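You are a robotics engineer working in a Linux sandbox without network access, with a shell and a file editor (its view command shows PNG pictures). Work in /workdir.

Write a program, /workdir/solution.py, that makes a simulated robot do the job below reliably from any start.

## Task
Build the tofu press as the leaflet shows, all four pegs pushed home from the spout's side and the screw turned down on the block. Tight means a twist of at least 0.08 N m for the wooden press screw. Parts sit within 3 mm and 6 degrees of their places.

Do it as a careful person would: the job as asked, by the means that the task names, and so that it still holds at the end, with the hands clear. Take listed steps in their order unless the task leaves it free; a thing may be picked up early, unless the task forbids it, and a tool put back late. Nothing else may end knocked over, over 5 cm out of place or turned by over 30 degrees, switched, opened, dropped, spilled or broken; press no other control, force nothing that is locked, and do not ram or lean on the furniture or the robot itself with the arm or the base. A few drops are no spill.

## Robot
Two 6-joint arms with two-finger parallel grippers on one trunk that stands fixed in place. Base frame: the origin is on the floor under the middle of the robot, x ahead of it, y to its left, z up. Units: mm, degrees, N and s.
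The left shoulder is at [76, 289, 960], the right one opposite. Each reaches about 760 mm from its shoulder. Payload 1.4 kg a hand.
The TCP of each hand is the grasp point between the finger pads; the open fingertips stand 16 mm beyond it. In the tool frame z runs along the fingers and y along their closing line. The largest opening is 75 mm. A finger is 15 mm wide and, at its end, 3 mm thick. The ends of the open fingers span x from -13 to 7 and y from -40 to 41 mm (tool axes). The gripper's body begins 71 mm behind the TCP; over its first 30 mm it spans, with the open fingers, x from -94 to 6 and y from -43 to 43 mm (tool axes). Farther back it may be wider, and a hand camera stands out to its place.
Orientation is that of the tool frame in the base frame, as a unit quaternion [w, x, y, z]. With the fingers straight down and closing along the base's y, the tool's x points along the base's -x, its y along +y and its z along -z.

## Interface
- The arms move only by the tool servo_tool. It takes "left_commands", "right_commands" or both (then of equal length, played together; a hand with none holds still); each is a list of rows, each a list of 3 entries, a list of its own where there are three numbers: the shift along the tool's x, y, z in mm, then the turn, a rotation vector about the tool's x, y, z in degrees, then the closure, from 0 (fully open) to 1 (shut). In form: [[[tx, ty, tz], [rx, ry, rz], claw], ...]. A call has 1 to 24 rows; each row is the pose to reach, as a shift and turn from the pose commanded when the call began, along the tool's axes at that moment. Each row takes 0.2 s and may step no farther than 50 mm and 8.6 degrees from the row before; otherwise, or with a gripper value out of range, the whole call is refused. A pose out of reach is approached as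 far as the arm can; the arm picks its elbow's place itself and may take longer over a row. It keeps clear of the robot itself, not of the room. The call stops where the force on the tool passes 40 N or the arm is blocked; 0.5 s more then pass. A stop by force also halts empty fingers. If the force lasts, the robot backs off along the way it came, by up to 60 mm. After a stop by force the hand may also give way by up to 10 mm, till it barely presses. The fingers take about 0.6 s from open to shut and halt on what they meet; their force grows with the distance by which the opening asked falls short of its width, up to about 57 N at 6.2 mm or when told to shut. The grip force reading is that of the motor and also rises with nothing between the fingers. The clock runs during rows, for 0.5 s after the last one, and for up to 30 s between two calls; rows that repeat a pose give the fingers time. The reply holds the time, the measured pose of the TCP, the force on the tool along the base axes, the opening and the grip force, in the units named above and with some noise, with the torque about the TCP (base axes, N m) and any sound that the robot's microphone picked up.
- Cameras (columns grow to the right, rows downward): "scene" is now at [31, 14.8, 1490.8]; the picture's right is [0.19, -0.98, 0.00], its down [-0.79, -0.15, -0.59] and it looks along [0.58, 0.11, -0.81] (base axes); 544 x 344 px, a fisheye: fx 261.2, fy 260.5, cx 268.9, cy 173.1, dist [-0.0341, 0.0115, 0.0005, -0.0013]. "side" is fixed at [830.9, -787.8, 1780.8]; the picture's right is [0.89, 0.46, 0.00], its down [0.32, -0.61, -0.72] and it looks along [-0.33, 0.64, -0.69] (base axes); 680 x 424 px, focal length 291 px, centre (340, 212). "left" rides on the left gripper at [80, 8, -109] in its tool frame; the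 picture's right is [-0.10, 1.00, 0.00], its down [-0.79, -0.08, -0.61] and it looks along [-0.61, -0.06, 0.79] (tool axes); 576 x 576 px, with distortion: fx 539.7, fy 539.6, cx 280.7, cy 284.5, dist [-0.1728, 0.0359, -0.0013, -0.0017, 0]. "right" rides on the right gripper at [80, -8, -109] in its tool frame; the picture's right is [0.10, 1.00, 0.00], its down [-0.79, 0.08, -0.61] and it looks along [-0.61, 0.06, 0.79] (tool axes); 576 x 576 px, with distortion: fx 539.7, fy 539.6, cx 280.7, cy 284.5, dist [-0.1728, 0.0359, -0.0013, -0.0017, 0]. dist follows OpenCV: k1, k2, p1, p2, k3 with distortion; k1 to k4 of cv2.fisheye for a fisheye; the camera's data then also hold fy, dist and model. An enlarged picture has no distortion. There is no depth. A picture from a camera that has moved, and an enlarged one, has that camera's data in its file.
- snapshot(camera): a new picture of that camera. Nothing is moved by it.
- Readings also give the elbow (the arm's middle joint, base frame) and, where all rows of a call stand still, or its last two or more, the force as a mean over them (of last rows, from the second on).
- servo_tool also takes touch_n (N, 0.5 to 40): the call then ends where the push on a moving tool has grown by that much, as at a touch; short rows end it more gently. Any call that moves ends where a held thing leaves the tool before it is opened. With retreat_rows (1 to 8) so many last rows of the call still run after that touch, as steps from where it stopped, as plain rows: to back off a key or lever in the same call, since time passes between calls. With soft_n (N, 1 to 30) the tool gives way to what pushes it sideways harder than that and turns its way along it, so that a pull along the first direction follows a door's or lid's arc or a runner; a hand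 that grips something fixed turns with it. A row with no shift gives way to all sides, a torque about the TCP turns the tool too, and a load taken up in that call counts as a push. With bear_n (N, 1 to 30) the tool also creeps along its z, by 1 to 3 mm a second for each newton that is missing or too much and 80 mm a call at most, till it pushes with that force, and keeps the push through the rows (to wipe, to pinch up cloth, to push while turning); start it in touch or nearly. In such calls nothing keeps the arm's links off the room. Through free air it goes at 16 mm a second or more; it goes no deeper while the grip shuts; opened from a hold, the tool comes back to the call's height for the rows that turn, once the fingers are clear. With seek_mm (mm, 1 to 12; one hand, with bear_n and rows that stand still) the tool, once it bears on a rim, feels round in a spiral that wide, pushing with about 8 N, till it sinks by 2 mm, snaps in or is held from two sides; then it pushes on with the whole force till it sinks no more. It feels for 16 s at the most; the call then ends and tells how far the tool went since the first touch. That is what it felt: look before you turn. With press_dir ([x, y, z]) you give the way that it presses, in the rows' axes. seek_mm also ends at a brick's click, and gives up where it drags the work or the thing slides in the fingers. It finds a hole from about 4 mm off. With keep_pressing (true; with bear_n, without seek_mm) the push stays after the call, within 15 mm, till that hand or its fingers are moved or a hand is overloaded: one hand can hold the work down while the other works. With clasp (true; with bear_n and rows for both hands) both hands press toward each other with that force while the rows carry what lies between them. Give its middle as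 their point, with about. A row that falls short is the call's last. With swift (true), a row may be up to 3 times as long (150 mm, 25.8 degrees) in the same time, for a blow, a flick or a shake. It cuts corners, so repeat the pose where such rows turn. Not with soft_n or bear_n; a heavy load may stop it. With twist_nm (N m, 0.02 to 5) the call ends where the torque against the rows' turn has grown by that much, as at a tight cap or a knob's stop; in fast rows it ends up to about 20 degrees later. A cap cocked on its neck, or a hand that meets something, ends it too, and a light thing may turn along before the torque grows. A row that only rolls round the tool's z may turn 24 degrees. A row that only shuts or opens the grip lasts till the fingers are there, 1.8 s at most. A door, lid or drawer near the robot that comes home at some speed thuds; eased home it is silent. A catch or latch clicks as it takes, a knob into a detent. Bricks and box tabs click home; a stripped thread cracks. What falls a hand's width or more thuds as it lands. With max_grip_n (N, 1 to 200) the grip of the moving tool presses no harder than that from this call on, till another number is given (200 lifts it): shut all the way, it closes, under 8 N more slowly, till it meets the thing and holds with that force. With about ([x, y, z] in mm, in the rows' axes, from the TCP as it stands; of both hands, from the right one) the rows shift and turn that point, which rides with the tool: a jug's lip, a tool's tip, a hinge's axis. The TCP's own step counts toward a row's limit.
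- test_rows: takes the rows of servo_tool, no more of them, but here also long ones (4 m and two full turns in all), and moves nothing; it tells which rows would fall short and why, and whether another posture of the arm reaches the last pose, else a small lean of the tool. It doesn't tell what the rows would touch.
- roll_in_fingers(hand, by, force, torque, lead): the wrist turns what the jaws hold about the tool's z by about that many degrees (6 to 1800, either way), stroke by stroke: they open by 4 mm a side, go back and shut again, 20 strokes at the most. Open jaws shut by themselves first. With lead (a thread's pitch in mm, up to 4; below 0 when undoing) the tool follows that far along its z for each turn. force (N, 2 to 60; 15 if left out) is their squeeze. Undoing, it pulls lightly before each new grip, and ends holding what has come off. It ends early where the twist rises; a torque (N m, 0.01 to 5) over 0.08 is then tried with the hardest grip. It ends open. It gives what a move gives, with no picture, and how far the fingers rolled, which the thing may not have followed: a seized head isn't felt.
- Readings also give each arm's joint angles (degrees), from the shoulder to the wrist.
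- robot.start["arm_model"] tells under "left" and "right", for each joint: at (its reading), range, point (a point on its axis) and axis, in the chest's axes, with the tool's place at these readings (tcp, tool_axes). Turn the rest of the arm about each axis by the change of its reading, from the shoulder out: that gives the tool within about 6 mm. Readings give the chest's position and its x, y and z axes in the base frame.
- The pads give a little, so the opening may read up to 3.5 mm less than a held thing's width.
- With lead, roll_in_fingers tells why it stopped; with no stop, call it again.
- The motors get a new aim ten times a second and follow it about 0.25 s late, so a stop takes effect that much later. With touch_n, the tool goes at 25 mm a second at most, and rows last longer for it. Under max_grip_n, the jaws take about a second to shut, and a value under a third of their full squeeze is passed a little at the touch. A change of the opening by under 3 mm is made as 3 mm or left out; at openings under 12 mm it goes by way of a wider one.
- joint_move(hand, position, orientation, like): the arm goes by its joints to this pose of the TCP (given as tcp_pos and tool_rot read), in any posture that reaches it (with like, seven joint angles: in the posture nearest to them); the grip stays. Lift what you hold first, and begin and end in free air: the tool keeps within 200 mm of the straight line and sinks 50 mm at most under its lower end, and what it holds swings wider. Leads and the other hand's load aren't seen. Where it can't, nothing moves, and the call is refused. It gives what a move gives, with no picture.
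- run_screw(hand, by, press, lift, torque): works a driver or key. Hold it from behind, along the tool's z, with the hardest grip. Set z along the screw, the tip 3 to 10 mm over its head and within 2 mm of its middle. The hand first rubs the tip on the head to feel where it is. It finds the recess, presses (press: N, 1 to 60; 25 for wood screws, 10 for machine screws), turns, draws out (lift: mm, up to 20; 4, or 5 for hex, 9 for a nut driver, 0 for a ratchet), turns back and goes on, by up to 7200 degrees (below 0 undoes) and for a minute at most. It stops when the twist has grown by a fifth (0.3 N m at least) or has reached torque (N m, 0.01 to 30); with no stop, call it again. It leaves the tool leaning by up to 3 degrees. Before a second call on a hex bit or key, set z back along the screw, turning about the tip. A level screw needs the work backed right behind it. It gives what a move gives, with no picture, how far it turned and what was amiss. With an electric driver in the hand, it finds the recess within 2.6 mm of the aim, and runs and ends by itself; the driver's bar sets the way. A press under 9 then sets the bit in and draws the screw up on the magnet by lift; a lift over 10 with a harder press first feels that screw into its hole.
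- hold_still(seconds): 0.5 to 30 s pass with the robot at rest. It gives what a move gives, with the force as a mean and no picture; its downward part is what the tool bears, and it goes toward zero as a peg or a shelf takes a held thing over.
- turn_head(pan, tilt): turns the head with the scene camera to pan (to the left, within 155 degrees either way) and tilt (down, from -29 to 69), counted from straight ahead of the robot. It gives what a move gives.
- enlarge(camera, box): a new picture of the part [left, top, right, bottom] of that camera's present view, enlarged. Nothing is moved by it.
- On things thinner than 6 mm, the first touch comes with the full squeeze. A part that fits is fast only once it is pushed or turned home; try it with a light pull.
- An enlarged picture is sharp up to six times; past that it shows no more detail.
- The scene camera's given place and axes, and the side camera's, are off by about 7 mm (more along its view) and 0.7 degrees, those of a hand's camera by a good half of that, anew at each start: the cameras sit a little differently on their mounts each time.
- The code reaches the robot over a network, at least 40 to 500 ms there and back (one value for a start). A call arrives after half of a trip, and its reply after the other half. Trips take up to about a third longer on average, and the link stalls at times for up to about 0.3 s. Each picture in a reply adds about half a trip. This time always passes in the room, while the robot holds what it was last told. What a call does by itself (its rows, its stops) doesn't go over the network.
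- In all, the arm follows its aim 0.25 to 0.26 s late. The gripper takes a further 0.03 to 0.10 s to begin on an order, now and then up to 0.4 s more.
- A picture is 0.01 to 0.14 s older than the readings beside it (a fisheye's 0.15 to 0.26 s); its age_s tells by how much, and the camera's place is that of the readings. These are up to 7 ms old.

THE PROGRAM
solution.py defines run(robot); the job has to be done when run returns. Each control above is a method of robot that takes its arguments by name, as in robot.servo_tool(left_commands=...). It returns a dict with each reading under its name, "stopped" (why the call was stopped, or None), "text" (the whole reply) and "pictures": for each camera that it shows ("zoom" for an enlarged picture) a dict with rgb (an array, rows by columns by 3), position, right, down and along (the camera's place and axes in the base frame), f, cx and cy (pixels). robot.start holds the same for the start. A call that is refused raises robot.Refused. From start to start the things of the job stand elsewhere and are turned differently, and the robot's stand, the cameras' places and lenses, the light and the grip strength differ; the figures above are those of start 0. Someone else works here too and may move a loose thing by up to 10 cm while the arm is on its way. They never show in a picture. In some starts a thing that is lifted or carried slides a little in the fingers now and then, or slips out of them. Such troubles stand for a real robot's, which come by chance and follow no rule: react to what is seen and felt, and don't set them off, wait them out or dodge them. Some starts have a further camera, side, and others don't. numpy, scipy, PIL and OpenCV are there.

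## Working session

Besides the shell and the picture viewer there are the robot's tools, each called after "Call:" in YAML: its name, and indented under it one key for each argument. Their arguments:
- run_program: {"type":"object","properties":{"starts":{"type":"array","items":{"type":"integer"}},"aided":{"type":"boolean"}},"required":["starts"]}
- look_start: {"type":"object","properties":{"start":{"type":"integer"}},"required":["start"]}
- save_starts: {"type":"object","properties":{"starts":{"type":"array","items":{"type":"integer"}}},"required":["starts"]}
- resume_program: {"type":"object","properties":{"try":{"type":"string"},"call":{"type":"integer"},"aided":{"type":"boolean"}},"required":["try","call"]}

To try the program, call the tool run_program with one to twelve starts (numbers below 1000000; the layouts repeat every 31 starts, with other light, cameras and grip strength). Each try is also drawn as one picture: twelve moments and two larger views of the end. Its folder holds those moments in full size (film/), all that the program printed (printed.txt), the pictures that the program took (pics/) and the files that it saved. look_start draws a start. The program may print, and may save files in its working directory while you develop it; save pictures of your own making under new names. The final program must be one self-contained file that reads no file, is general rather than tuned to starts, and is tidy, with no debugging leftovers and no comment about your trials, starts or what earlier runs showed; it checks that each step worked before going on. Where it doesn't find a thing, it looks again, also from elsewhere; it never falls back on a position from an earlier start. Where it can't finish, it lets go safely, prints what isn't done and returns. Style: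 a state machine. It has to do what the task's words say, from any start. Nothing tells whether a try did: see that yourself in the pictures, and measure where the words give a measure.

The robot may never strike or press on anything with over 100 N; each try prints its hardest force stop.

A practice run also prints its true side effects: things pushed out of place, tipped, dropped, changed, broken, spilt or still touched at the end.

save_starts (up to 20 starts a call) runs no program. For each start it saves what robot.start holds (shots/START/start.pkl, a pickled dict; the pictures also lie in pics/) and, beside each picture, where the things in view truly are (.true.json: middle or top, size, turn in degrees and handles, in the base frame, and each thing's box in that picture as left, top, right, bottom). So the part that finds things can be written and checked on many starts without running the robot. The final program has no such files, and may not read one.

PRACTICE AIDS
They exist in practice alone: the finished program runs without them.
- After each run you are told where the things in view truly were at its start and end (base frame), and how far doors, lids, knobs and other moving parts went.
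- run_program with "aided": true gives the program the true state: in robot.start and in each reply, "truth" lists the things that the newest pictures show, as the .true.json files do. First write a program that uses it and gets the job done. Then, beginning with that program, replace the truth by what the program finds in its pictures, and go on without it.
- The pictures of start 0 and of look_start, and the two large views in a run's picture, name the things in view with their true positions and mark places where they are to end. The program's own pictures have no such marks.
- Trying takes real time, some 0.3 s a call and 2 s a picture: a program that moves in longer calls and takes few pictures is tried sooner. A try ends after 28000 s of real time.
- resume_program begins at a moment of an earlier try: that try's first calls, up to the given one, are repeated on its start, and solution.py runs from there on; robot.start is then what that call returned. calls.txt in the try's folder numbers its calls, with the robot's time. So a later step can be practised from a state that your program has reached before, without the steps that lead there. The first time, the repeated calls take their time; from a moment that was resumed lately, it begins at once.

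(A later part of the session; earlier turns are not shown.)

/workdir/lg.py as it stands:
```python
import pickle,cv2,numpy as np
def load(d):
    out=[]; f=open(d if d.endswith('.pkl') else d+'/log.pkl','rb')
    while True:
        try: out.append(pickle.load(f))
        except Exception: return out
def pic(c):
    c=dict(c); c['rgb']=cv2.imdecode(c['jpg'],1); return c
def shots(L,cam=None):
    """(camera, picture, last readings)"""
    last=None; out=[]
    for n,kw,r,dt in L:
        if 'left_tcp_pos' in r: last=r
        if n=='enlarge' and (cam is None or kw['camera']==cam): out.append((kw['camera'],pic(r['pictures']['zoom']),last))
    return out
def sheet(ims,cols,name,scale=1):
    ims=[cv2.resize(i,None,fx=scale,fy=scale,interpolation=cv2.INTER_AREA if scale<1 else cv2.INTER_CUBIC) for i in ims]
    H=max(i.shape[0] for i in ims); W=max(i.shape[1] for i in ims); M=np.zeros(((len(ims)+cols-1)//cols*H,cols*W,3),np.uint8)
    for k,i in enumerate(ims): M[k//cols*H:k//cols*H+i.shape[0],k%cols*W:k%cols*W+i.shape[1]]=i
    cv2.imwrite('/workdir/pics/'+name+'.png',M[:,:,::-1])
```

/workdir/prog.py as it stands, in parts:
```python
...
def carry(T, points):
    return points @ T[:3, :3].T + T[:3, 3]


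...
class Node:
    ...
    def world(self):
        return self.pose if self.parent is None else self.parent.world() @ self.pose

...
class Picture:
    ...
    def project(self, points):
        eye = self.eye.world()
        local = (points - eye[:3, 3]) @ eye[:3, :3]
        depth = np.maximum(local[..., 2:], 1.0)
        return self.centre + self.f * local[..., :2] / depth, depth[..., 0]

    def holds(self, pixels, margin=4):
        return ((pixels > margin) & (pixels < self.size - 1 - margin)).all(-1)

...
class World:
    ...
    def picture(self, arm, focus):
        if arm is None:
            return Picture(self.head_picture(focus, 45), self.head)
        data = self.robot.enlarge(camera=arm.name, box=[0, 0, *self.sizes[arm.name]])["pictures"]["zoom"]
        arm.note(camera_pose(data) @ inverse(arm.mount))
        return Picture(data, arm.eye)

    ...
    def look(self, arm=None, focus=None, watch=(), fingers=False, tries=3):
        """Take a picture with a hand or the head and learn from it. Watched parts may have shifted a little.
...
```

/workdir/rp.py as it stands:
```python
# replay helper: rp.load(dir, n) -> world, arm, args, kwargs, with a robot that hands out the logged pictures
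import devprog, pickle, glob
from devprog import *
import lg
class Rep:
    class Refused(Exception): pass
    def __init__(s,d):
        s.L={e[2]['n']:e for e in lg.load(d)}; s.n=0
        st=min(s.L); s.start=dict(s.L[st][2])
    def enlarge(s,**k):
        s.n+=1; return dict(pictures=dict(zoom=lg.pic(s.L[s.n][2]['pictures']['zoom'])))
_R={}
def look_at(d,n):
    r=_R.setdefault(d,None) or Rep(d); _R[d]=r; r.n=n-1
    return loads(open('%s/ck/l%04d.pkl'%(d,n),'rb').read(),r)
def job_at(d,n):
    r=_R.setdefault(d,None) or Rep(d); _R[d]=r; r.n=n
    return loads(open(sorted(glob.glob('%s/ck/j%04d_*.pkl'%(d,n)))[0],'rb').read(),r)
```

```bash
cd /workdir && sed -n '/PLAN base/,$p' runs/013_start1/dev.txt | cut -c1-230 | sed 's/bias \[[^]]*\]//' | head -130
```

```text
  37   86.5 PLAN base left cost 1.9 w49 [554.2  88.4 782. ] [ 0.6 -0.  -0.8] step None None 0
  37   86.5 FETCH
  38   90.7     move r 9 err [-1.7  0.6 -3.4] [ 0.2  0.  -0.2]   F [ 0.  -0.7 -1.1] w 75.0
  40   97.8     move l 26 err [-0.2  0.2  1.3] [-0.1  0.2  0.1]   F [0.1 0.6 0. ] w 69.7
  41   97.8   look left 0.1s left:68 base:74 long:86 long:65 hand [-0.2 -1.4 -1.3][ 0.1 -0.1 -0.1] | 
  42   99.9     move l 3 err [-1.5 -1.8  0.2] [ 0.2  0.  -0.3]   F [-0.5 -0.8  0.8] w 69.7
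  43  101.8     move l 5 err [-1.9 -0.3  0.3] [ 0.1  0.  -0.3]   F [ 1.  -0.9  0.2] w 69.7
  44  103.5   jaws (0,) -> 49.9 hand [ 0.   0.1 -0.1][0.1 0.1 0.1]
  44  103.5 DRAG
  45  107.2     move l 11 err [-2.  -6.7 -1.8] [-0.   0.9 -3.4] push [-8.6 -2.  -0. ]  F [10.2  1.8  3.9] w 49.9
  46  108.9     move l 1 err [ 4.7 -0.3  1.4] [ 0.  -0.8 -1.1] push [7.2 5.  0. ]  F [-1.  -6.4 -0.7] w 49.9
  48  111.4   jaws (np.float64(69.4),) -> 69.0 hand [-0.  -0.1  0.1][ 0.  0. -0.]
  49  113.6     move l 6 err [ 2.4  0.4 -1.3] [-0.1  0.1  0.3]   F [ 0.   0.1 -0.1] w 69.0
  50  113.6   look left 0.2s left:79 base:77 long:75 long:78 block:44 hand [ 0.3  0.  -0.6][ 0.1 -0.1 -0.2] | base[-3.8 -1.7  0.1][ 0.2  0.  -0.8]
  50  113.6 CHOOSE
  50  113.6 PLAN long board left cost 1.3 w17 [559.4 375.1 798.3] [ 0.6  0.  -0.8] step 0 (1, -1) 0
  50  113.6 FETCH
  51  118.5     move l 15 err [0.5 0.4 2.6] [ 0.  -0.1 -0.1]   F [ 1.4  1.1 -0.3] w 23.2
  52  118.5   look left 0.2s left!29 long:82 long:88 end:85 hand [1.3 1.  0.8][-0.5 -0.1  0.2] | 
  53  120.7     move l 3 err [-0.6  1.4  1.1] [-0.  -0.2  0.3]   F [ 0.1 -1.  -0.1] w 23.2
  54  122.7     move l 5 err [-0.5  1.   0.6] [ 0.2 -0.3  0.2]   F [-1.1 -0.6  0.1] w 23.2
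  55  123.9   jaws (0,) -> 16.6 hand [0.2 0.1 0.1][ 0.1 -0.1  0. ]
  56  125.9     move l 5 err [ 2.3 -0.2 -1. ] [-0.1 -0.4  0. ]   F [-1.1 -0.6 -0.4] w 16.3
  57  125.9   look left 0.1s left:49 long:91 long:80 end:92 hand [ 0.9 -2.7  0.5][-0.2  0.3 -0.1] | 
  57  125.9 FIT
  58  130.7     move l 16 err [-0.6 -1.1  1. ] [-0.2 -0.4 -0.1]   F [-1.9  1.3 -0.7] w 16.3
  59  130.7   look left 0.1s left:87 base:74 long:91 hand [ 1.4 -0.9  0.8][-0.  -0.2 -0.1] | long [0.1 0.1 3.5][-0.  -2.1  0.1]
  60  132.8     move l 3 err [-0.1 -1.9  1.8] [-0.2 -0.1  0. ]   F [-2.3  1.7 -0.4] w 16.3
  61  132.8   look left 0.1s left:87 base:78 long:93 hand [ 1.5  0.3 -0.1][-0. -0.  0.] | 
  62  132.8   look head 0.1s base:77 long:76  | 
  62  132.8   OBSERVE rel [-1.1  0.6 18.4] [ 1.2 14.1  0.1] tips [-1.5  0.6 15. ]
  63  135.1     move l 1 err [-0.6  0.1 -1.6] [-0.   0.5  0. ]   F [-0.6  0.4  0.1] w 16.3
  63  135.1   ALIGN rel [-3.7  2.4 14.4] [ 1.4 14.5  0. ] tips [-4.2  2.5 10.5]
  64  139.3     move l 16 err [0.9 0.2 0.9] [-0.2 -0.2 -0. ]   F [-1.8  1.5  1.8] w 16.3
  64  139.3   ENTER rel [ 0.7 -0.1  1.4] [-0.2 -0.2 -0. ] tips [ 0.6 -0.1  1.8]
  65  140.5     move l 1 err [-0.2 -0.8  2. ] [ 0.1 -0.  -0.1] push [ 0.  0. -0.]  F [-2.   3.2  0.5] w 16.3
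  65  140.5   PRESS rel [-0.4 -0.7  0.9] [ 0.1 -0.  -0.1] tips [-0.6 -0.7  0.7]
  66  140.5   look left 0.1s left:80 base:69 long:89 hand [ 0.5 -0.1 -0.2][-0.  -0.2 -0. ] | 
  67  140.5   look head 0.1s right:88 base:74 long:76  | 
  67  140.5   OBSERVE rel [ 0.2 -0.6  0.7] [ 0.1 -0.   0. ] tips [ 0.3 -0.6  0.5]
  69  144.0   jaws (np.float64(23.3),) -> 23.5 hand [-0.   0.  -0.2][0. 0. 0.]
  70  146.1     move l 6 err [ 0.7  1.3 -4.3] [ 0.5  0.3 -0. ]   F [-1.5  0.9  0.1] w 23.5
  71  146.1   look left 0.1s left:83 base:77 long:87 long:90 hand [-0.9 -2.   0.1][-0.  -0.  -0.1] | 
  71  146.1 SEATED long board [ 0.2 -0.4  0.5] [ 0.1  0.  -0. ]
  71  146.1 CHOOSE
  71  146.1 PLAN long board left cost 1.3 w17 [613.9 376.7 798.4] [ 0.5  0.  -0.9] step 1 (-1, -1) 0
  71  146.1 FETCH
  72  151.6     move l 19 err [-0.5 -0.3  0.7] [ 0.1  0.3 -0. ]   F [-2.1  0.2 -1.4] w 23.5
  73  151.6   look left 0.1s left:48 long:85 hand [-0.4  1.   0.3][-0.2  0.2  0.2] | 
  74  153.6     move l 3 err [ 1.2  1.8 -0. ] [0.  0.1 0.1]   F [ 2.7  0.4 -0.4] w 23.5
  75  155.5     move l 5 err [-0.8  1.1  1.5] [ 0.1 -0.2  0.1]   F [ 1.1 -0.4  0.7] w 23.5
  76  156.7   jaws (0,) -> 16.6 hand [0.1 0.  0.1][ 0.  0. -0.]
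  77  158.7     move l 5 err [0.8 0.1 0.3] [ 0.  -0.1 -0. ]   F [ 0.3 -0.3 -0.7] w 16.6
  78  158.7   look left 0.1s left:50 long:87 hand [ 0.2 -3.2  0.6][-0.1  0.1 -0. ] | 
  78  158.7 FIT
  80  166.3     move l 25 err [-0.9 -3.   0.6] [-0.   0.1 -0.1]   F [ 1.5 -0.1 -1.1] w 16.6
  81  166.3   look left 0.2s left:78 base:78 long:83 hand [-0.3 -0.7 -0.6][ 0.1  0.1 -0.2] | 
  82  168.5     move l 3 err [-0.5 -0.2 -0.7] [-0.1  0.1 -0.1]   F [ 0.6 -0.1 -0.9] w 16.6
  83  168.5   look left 0.2s left:78 base:75 long:88 hand [1.7 1.2 0.6][-0.  -0.1  0.2] | 
  84  168.5   look head 0.1s right:85 base:74 long:66 long:90  | 
  84  168.5   OBSERVE rel [ 4.7  3.3 15.6] [  1.5 -13.6   0.5] tips [ 5.9  3.3 11.9]
  85  170.8     move l 1 err [ 0.   3.1 -1.1] [-0.2 -0.1  0.3]   F [-0.2  0.4 -1.3] w 16.6
  86  171.9     move l 1 err [-0.4  2.4 -0.7] [-0.2 -0.1  0.2]   F [-0.7  0.3 -0.9] w 16.6
  87  173.1     move l 1 err [-0.8  1.6 -0. ] [0.  0.  0.1]   F [ 0.1 -0.6 -1. ] w 16.6
  87  173.1   ALIGN rel [ 1.7  4.  15.8] [  1.5 -14.    0.1] tips [ 2.3  4.1 11.8]
  88  177.5     move l 17 err [-0.5 -0.9  4.7] [ 0.2 -0.5 -0.2]   F [-2.7  2.5  0.9] w 16.6
  88  177.5   ENTER rel [-0.5 -1.   5. ] [ 0.2 -0.5 -0.2] tips [-0.8 -1.   4.6]
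  89  178.9     move l 2 err [-0.2 -0.2  5.2] [-0.1 -0.1 -0.3] push [ 0.  0. -0.]  F [-1.8  1.   5. ] w 16.6
  89  178.9   PRESS rel [-0.6 -0.2  4.3] [-0.1 -0.1 -0.3] tips [-1.1 -0.2  4.4]
  90  178.9   look left 0.2s left:81 base:78 long:89 long:86 hand [ 0.8 -1.1  1.9][-0.1 -0.2 -0.1] | 
  91  178.9   look head 0.2s right:89 base:71 long:87 long:88  | 
  91  178.9   OBSERVE rel [-0.2 -1.4  6.4] [-0.1 -0.1 -0.3] tips [-0.7 -1.4  6.5]
  92  183.8     move l 13 err [-1.9  1.  -2.9] [ 0.8  0.  -0.2] push [ 0.   0.  -2.5]  F [ 1.1 -1.9  4.5] w 16.6
  92  183.8   PRESS rel [-2.4  1.9 -0.8] [ 0.8  0.1 -0.2] tips [-2.8  1.9 -2.2]
  93  183.8   look left 0.2s left:82 base:85 long:84 long:86 hand [ 1.  -0.4  0.1][-0.1  0.   0.1] | long [-0.5 -0.4 -0.8][ 0.4 -0.2 -0.2]
  94  183.8   look head 0.1s right:92 base:76 long:86 long:83  | 
  94  183.8   OBSERVE rel [-0.5  0.8  0.1] [0.3 0.1 0.2] tips [-0.3  0.8 -0.4]
  96  187.6   jaws (np.float64(23.3),) -> 23.5 hand [-0.  -0.   0.1][ 0.  0. -0.]
  97  189.8     move l 6 err [ 0.4  1.2 -2.8] [ 0.6  0.3 -0.1]   F [-1.1  1.4 -0.6] w 23.5
  98  189.8   look left 0.2s left:82 base:79 long:88 long:86 block:43 hand [-1.4 -1.8 -0.5][-0.1  0.  -0.2] | 
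  98  189.8 SEATED long board [-0.2  0.7  0.2] [ 0.1  0.  -0. ]
  98  189.8 CHOOSE
  98  189.8 PLAN end board left cost 1.6 w12 [450.6 330.6 790.1] [-0.   0.6 -0.8] step 2 (1, 1) 0
  98  189.8 FETCH
 100  197.4     move l 24 err [-3.  -0.1 -3. ] [ 0.   0.4 -0. ]   F [-1.5 -0.1 -1.4] w 31.5
 101  197.4   look left 0.2s left:43 end:75 end:70 peg:80 peg:84 peg:71 hand [ 1.9 -0.7  0.4][-0.1 -0.6  0.1] | 
 102  199.4     move l 2 err [ 0.2 -2.1  1.2] [-0.3 -0.2 -0.3]   F [ 0.8 -0.2 -0.3] w 31.5
 103  200.6     move l 1 err [-0.  -1.4  0.8] [-0.   0.1 -0.2]   F [-2.9  0.6  0.5] w 31.5
 104  202.6     move l 5 err [-0.5 -0.8  0.2] [-0.2  0.4  0. ]   F [-0.6  0.  -0.2] w 31.5
 105  203.8   jaws (0,) -> 11.3 hand [ 0.4  0.4 -0.1][ 0.1 -0.1  0. ]
 106  205.8     move l 5 err [ 1.6 -0.2  1.4] [-0.  -0.5 -0. ]   F [-0.8  0.2  0. ] w 11.3
 107  205.8   look left 0.2s left:54 end:79 end:88 peg:81 peg:81 hand [0.2 0.4 0.5][ 0.1 -0.1 -0. ] | 
 107  205.8 FIT
 109  213.4     move l 25 err [ 0.8 -3.5  5. ] [-0.5 -0.6 -0.1]   F [ 2.7 -3.7  0.6] w 11.3
 110  213.4   look left 0.2s right:69 base:62 uprig:83 uprig:89 long:79 end:82 hand [-0.3  2.2 -1.8][ 0.2  0.1 -0. ] | 
 111  215.8     move l 4 err [-0.8  1.9 -1.1] [0.4 0.1 0.1]   F [ 1.6 -2.  -0.5] w 11.3
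 112  215.8   look left 0.2s right:71 base:73 uprig:78 uprig:84 long:72 long:88 end:83 hand [ 0.7 -0.3 -0.3][ 0.1  0.  -0.1] | 
 113  215.8   look head 0.2s right:74 base:80 grate:85 uprig:88 uprig:87 lid:89 long:82 end:37  | 
 113  215.8   OBSERVE rel [ 0.  -1.4 63.6] [-11.4   0.2   0.1] tips [-0.  -1.5 62.2]
 113  215.8   ALIGN rel [ 0.  -1.4 63.6] [-11.4   0.2   0.1] tips [-0.  -1.5 62.2]
 114  220.7     move l 14 err [0.8 0.8 0.5] [-0.  0.  0.]   F [-2.1  2.8 -0.9] w 11.3
 114  220.7   ENTER rel [ 0.8  0.1 53.2] [-0.  0.  0.] tips [ 0.8  0.1 53.1]
 115  222.5     move l 4 err [-0.8 -0.2  2.4] [0.1 0.1 0. ] push [ 0.  0. -0.]  F [ 2.  -4.1 -1. ] w 11.3
 115  222.5   PRESS rel [-0.9 -0.1 37.6] [0.1 0.1 0. ] tips [-0.9 -0.1 37.4]
 116  224.0     move l 3 err [2.4 0.7 4.4] [-0.2 -0.4 -0.1] push [ 0.  0. -0.]  F [ 1.2 -3.6 -0.1] w 11.3
 116  224.0   PRESS rel [ 2.7  0.5 29.4] [-0.2 -0.4 -0.1] tips [ 2.7  0.5 29.9]
 117  225.8     move l 4 err [ 0.5 -0.5 14.1] [ 0.4 -1.6  0.5] push [ 0.  0. -0.]  F [-3.3  2.6  6.7] w 11.3
 117  225.8   PRESS rel [ 1.8 -0.1 25.5] [ 0.4 -1.6  0.5] tips [ 1.7  0.5 27.5]
 118  227.6     move l 4 err [ 0.3 -0.  17.3] [ 0.5 -1.7  0.2] push [ 0.  0. -0.]  F [-6.   5.5  6.5] w 11.3
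 118  227.6   PRESS rel [ 1.7  0.5 24.8] [ 0.5 -1.7  0.2] tips [ 1.6  0.8 26.9]
 119  227.6   look left 0.2s right:68 base:62 uprig:90 long:77 long:44 end:83 hand [-0.7 -0.1  2.8][-0.4 -0.4  0. ] | 
 120  227.6   look head 0.3s right:77 base:63 grate:82 uprig:95 uprig!31 lid:90 long!29 end:54  | 
 120  227.6   OBSERVE rel [ 0.8  0.3 27.4] [ 0.1 -2.2  0.3] tips [ 0.7  0.7 30.1]
 121  232.1     move l 11 err [ -4.6   0.1 -20.1] [1.1 1.4 0.1] push [ 0.   0.  -2.5]  F [ 2.1 -2.9  1.8] w 11.3
 121  232.1   PRESS rel [-5.3  0.2  4.3] [1.1 1.5 0.1] tips [-5.3  0.3  2.5]
 122  233.5     move l 2 err [0.1 1.5 4.4] [-0.2  0.   0.1] push [ 0.  0. -0.]  F [ 0.2 -3.6  0.7] w 11.3
 122  233.5   PRESS rel [0.4 1.1 3.3] [-0.2  0.1  0.1] tips [0.4 1.3 3.3]
 123  233.5   look left 0.2s base:62 uprig:79 long:80 long:76 end:93 hand [ 0.3 -0.6 -2. ][ 0.2  0.2 -0. ] | 
 124  233.5   look head 0.3s right:78 base:63 grate:81 uprig:89 uprig!22 lid:89 long:48 end:58  | 
 124  233.5   OBSERVE rel [0.3 0.5 1.3] [ 0.   0.2 -0. ] tips [0.3 0.4 1.1]
 125  238.0     move l 11 err [-1.6 -0.4 -0.3] [ 0.4 -0.1  0.4] push [ 0.   0.  -2.5]  F [ 1.7 -2.7  5.7] w 11.3
 125  238.0   PRESS rel [-1.4 -0.1 -1.2] [ 0.3 -0.1  0.4] tips [-1.5  0.4 -1. ]
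 126  238.0   look left 0.2s base:64 uprig:70 long:82 long:81 end:93 hand [1.7 0.1 1.9][-0.1 -0.1 -0. ] | 
 127  238.0   look head 0.3s right:80 base:68 grate:84 uprig:91 uprig!13 lid:90 long:51 end:56  | 
 127  238.0   OBSERVE rel [0.5 0.5 0.6] [ 0.4 -0.2  0.4] tips [0.5 1.  1. ]
 129  241.6   jaws (np.float64(32.0),) -> 32.2 hand [-0.2 -0.3 -0.1][-0.1  0.1 -0.1]
 130  244.0     move l 6 err [ 1.2  1.8 -5.6] [0.5 0.2 0.1]   F [-1.   0.5 -0.8] w 32.2
 131  244.0   look left 0.2s right:48 base:68 uprig:77 uprig:93 long:84 long:82 end:92 hand [-0.3 -0.5 -1.1][-0.1  0.1 -0.1] | 
 131  244.0 SEATED end board [0.7 0.2 0.6] [-0.1 -0.2 -0.4]
 131  244.0 CHOOSE
```

```bash
cd /workdir && sed -n '/PLAN base/,$p' runs/013_start11/dev.txt | cut -c1-230 | sed 's/bias \[[^]]*\]//' | head -130; sed -n '/PLAN base/,$p' runs/013_start13/dev.txt | cut -c1-230 | sed 's/bias \[[^]]*\]//' | head -20
```

```text
  40   92.2 PLAN base left cost 1.9 w49 [539.   41.8 782.5] [ 0.6  0.  -0.8] step None None 0
  40   92.2 FETCH
  42  100.9     move l 28 err [ 0.4 -0.   0.7] [ 0.1 -0.1  0.1]   F [ 0.  -0.4  0.3] w 69.0
  43  100.9   look left 0.2s left:54 base:77 long:74 long:76 hand [-2.1 -2.5 -1.8][0.  0.1 0. ] | 
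  44  102.9     move l 3 err [-2.1 -1.1 -1.5] [0.2 0.3 0.2]   F [-2.3  1.4  0.3] w 69.0
  45  104.9     move l 5 err [-0.9 -1.2  0. ] [-0.1 -0.  -0. ]   F [-1.2 -0.2  0.8] w 69.0
  46  106.5   jaws (0,) -> 50.0 hand [-0.  -0.1 -0.1][ 0.   0.1 -0. ]
  46  106.5 DRAG
  47  109.7     move l 9 err [-2.3 -7.7 -1.9] [ 0.1  0.8 -3.6] push [-8.8 -0.  -0. ]  F [10.5 -0.7  3.8] w 50.0
  48  111.4     move l 1 err [4.5 1.1 1.3] [ 0.6 -0.7 -0.9] push [ 7.1  5.2 -0. ]  F [-1.9 -3.9  1.1] w 50.0
  50  113.9   jaws (np.float64(69.4),) -> 69.0 hand [ 0.   0.2 -0.2][-0.  -0.1  0. ]
  51  116.1     move l 6 err [ 1.3  0.5 -3.4] [-0.1  0.   0.1]   F [-0.1 -0.3 -0.3] w 69.0
  52  116.1   look left 0.2s left:60 base:79 long:71 long:77 hand [ 0.8  0.1 -0.7][ 0.1 -0.1  0.1] | base[-2.7 -3.5  0.1][ 0.3 -0.  -0.6]
  52  116.1 CHOOSE
  52  116.1 PLAN long board left cost 0.4 w12 [561.8 231.4 796.3] [-0.  -0.6 -0.8] step 0 (-1, -1) 0
  52  116.1 FETCH
  53  121.1 STOPPED stopped in row 16 (left hand): the held thing left the tool; the commanded pose is now the measured one
  54  122.0 TROUBLE: the left arm was stopped: stopped in row 16 (left hand): the held thing left the tool; the commanded pose is now the measured one
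  54  122.0     move l 30 err [-46.3 -89.5  30.7] [21.9  7.4 33.3]   F [ 0.  -0.3  0. ] w 32.0
  54  122.0 TROUBLE
  38   89.0 PLAN base left cost 1.9 w49 [600.1  84.6 783.1] [ 0.6  0.  -0.8] step None None 0
  38   89.0 FETCH
  40   99.2     move l 34 err [ 1.7 -0.8  4.3] [-0.2 -0.2  0.1]   F [ 1.9 -1.1  0.5] w 69.2
  41   99.2   look left 0.2s left:73 base:81 long:88 long:69 hand [-2.5 -3.9 -2.4][ 0.3  0.2 -0.5] | 
  42  101.7     move l 4 err [-1.2 -1.4  0.2] [-0.1 -0.1 -0.5]   F [0.1 0.6 0. ] w 69.2
  43  103.7     move l 5 err [-0.9 -1.1  0.9] [ 0.   0.1 -0.2]   F [-1.7  1.  -0.1] w 69.2
  44  105.4   jaws (0,) -> 49.9 hand [ 0.2 -0.6 -0. ][-0.2  0.   0. ]
  44  105.4 DRAG
  45  110.0     move l 16 err [ -3.9 -10.   -2.3] [-0.   1.  -3.9] push [-8.8 -0.4  0. ]  F [ 8.6 -0.2  5.1] w 49.9
  46  112.2     move l 2 err [14.4 18.   3.3] [ 1.3 -1.6  3.3] push [7.  5.3 0. ]  F [-3.6 -1.4 -4.2] w 49.9
  47  114.4     move l 3 err [-1.3 -0.8  0.7] [-0.3  0.1 -0.1] push [-6.7 -5.7  0. ]  F [6.1 5.7 4.5] w 50.1
  49  117.0   jaws (np.float64(69.4),) -> 68.9 hand [0.2 0.1 0. ][ 0.  -0.   0.1]
  50  119.2     move l 6 err [ 1.3  0.  -2.5] [-0.1  0.   0. ]   F [ 0.1  0.8 -0.3] w 68.9
  51  119.2   look left 0.2s left:77 base:82 long:75 long:84 hand [ 0.5  1.2 -0.8][0.2 0.  0.1] | base[1.3 4.2 0.1][ 0.2 -0.1  0.9]
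  51  119.2 CHOOSE
  51  119.2 PLAN long board left cost 1.3 w17 [631.3 371.4 799.2] [ 0.6  0.  -0.8] step 0 (1, -1) 0
  51  119.2 FETCH
  52  124.6     move l 17 err [0.6 0.2 2.6] [-0.3 -0.1  0.2]   F [2.2 0.  1. ] w 23.3
  53  124.6   look left 0.2s left!25 long:82 long:75 end:79 hand [-0.3 -0.1  0.1][-0.5  0.1  0.2] | 
  54  126.8     move l 3 err [-1.5  1.4 -0.6] [0.1 0.3 0.2]   F [ 1.4 -0.2 -0.7] w 23.3
```

```bash
cd /workdir && cat > sh.py <<'E'
import sys,cv2,lg
d=sys.argv[1]; cols=int(sys.argv[2]); sc=float(sys.argv[3])
import glob
ims=[cv2.imread(sorted(glob.glob('runs/%s/ov/%04d*.jpg'%(d,int(n))))[0])[:,:,::-1] for n in sys.argv[4:]]
ims=[cv2.resize(i,None,fx=576/i.shape[0],fy=576/i.shape[0],interpolation=cv2.INTER_AREA) for i in ims]
lg.sheet(ims,cols,'m',sc)
E
python sh.py 013_start1 3 1 41 50 61 110 119 120
```

```text
(no output)
```

View /workdir/pics/m.png

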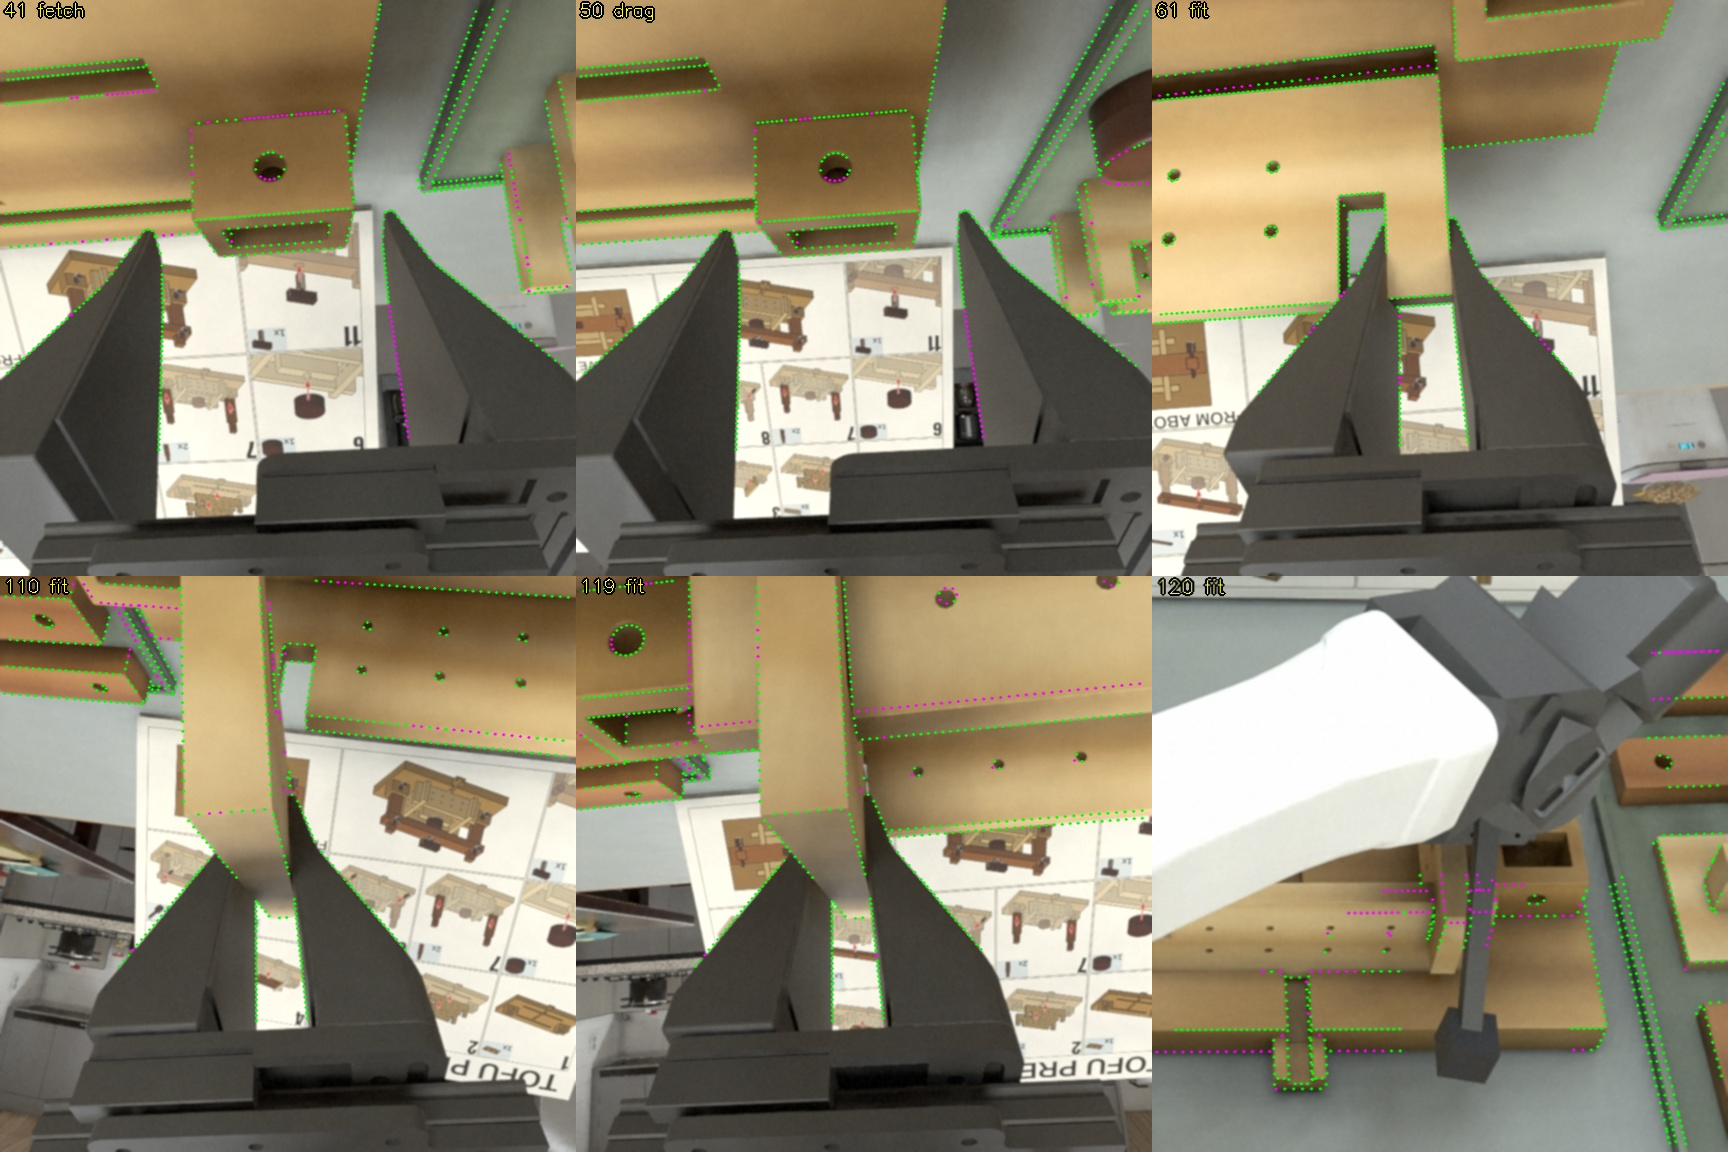

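```bash
cd /workdir && cat > f2.py <<'E'
from rp import *
ims=[]
for d,n in (('runs/013_start1',62),('runs/013_start1',12),('runs/013_start13',20),('runs/013_start13',12),('runs/013_start11',14),('runs/013_start11',20)):
    try: w,arm,a,k=look_at(d,n)
    except Exception as e: print(d,n,e); continue
    r=w.robot; w.look(arm,*a,**k); r.n-=1
    pic=w.picture(arm,a[0] if a else None)
    P=carry(w.base.world(),np.array([(-85,y,0) for y in (-150,-100,-60,60,100,150)])); px=pic.project(P)[0]; px=px[pic.holds(px,50)]
    if not len(px): continue
    c=px[len(px)//2].astype(int)
    im=np.clip(pic.rgb,0,255).astype(np.uint8); s=5
    crop=cv2.resize(im[c[1]-50:c[1]+50,c[0]-50:c[0]+50],None,fx=s,fy=s,interpolation=cv2.INTER_CUBIC)
    for z,col in ((0,(255,0,0)),(-3,(0,0,255)),(26,(0,255,0))):
        for p in pic.project(carry(w.base.world(),np.array([(-85,y,z) for y in range(-155,156,6)])))[0]:
            q=((p-c+50+.5)*s-.5).astype(int); cv2.circle(crop,tuple(q),1,col,-1)
    ims.append(crop)
lg.sheet(ims,3,'m')
E
OMP_NUM_THREADS=1 python f2.py; python - <<'E'
import json,glob
for f in sorted(glob.glob('/workdir/shots/1/pics/*scene*.true.json')):
    d=json.load(open(f)); d=d if isinstance(d,list) else d.get('things',d)
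    for t in d: print({k:v for k,v in t.items() if k!='box'})
E
```

```text
runs/013_start13 20 [Errno 2] No such file or directory: 'runs/013_start13/ck/l0020.pkl'
{'name': 'tofu press base', 'centre': [538.0, -38.0, 771.0], 'size': [310.0, 193.0, 62.0], 'yaw': -91.0, 'tilt': 0, 'foot_top_z': [740.0, 802.0]}
{'name': 'long side board', 'centre': [613.0, 288.0, 781.0], 'size': [190.0, 12.0, 68.0], 'yaw': -88.0, 'tilt': 0, 'foot_top_z': [747.0, 815.0]}
{'name': 'long side board', 'centre': [558.0, 286.0, 781.0], 'size': [190.0, 12.0, 68.0], 'yaw': -88.0, 'tilt': 0, 'foot_top_z': [747.0, 815.0]}
{'name': 'short end board', 'centre': [501.0, 329.0, 777.0], 'size': [140.0, 12.0, 60.0], 'yaw': -88.0, 'tilt': 0, 'foot_top_z': [747.0, 807.0]}
{'name': 'short end board', 'centre': [446.0, 327.0, 777.0], 'size': [140.0, 12.0, 60.0], 'yaw': -88.0, 'tilt': 0, 'foot_top_z': [747.0, 807.0]}
{'name': 'slatted drain grate', 'centre': [357.0, -336.0, 755.0], 'size': [128.0, 78.0, 16.0], 'yaw': -88.0, 'tilt': 0, 'foot_top_z': [747.0, 763.0]}
{'name': 'press lid', 'centre': [460.0, -332.0, 776.0], 'size': [128.0, 78.0, 59.0], 'yaw': -88.0, 'tilt': 0, 'foot_top_z': [747.0, 806.0]}
{'name': 'round pressure block', 'centre': [479.0, 186.0, 760.0], 'size': [46.0, 46.0, 26.0], 'yaw': -167.0, 'tilt': 0, 'foot_top_z': [747.0, 773.0]}
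{'name': 'press upright', 'centre': [605.0, -328.0, 757.0], 'size': [34.0, 20.0, 158.0], 'yaw': 2.0, 'tilt': 90, 'foot_top_z': [747.0, 767.0]}
{'name': 'press upright', 'centre': [543.0, -331.0, 757.0], 'size': [34.0, 20.0, 158.0], 'yaw': 2.0, 'tilt': 90, 'foot_top_z': [747.0, 767.0]}
{'name': 'cross beam', 'centre': [475.0, -463.0, 758.0], 'size': [300.0, 42.0, 22.0], 'yaw': 2.0, 'tilt': 0, 'foot_top_z': [747.0, 769.0]}
{'name': 'locking peg', 'centre': [364.0, 380.0, 755.0], 'size': [17.0, 17.0, 70.0], 'yaw': -88.0, 'tilt': 90, 'foot_top_z': [747.0, 764.0]}
{'name': 'locking peg', 'centre': [366.0, 336.0, 755.0], 'size': [17.0, 17.0, 70.0], 'yaw': -88.0, 'tilt': 90, 'foot_top_z': [747.0, 764.0]}
{'name': 'locking peg', 'centre': [368.0, 292.0, 755.0], 'size': [17.0, 17.0, 70.0], 'yaw': -88.0, 'tilt': 90, 'foot_top_z': [747.0, 764.0]}
{'name': 'locking peg', 'centre': [370.0, 248.0, 755.0], 'size': [17.0, 17.0, 70.0], 'yaw': -88.0, 'tilt': 90, 'foot_top_z': [747.0, 764.0]}
{'name': 'wooden press screw', 'centre': [337.0, -92.0, 749.0], 'size': [58.0, 18.0, 64.0], 'yaw': -141.0, 'tilt': 90, 'foot_top_z': [740.0, 758.0]}
```

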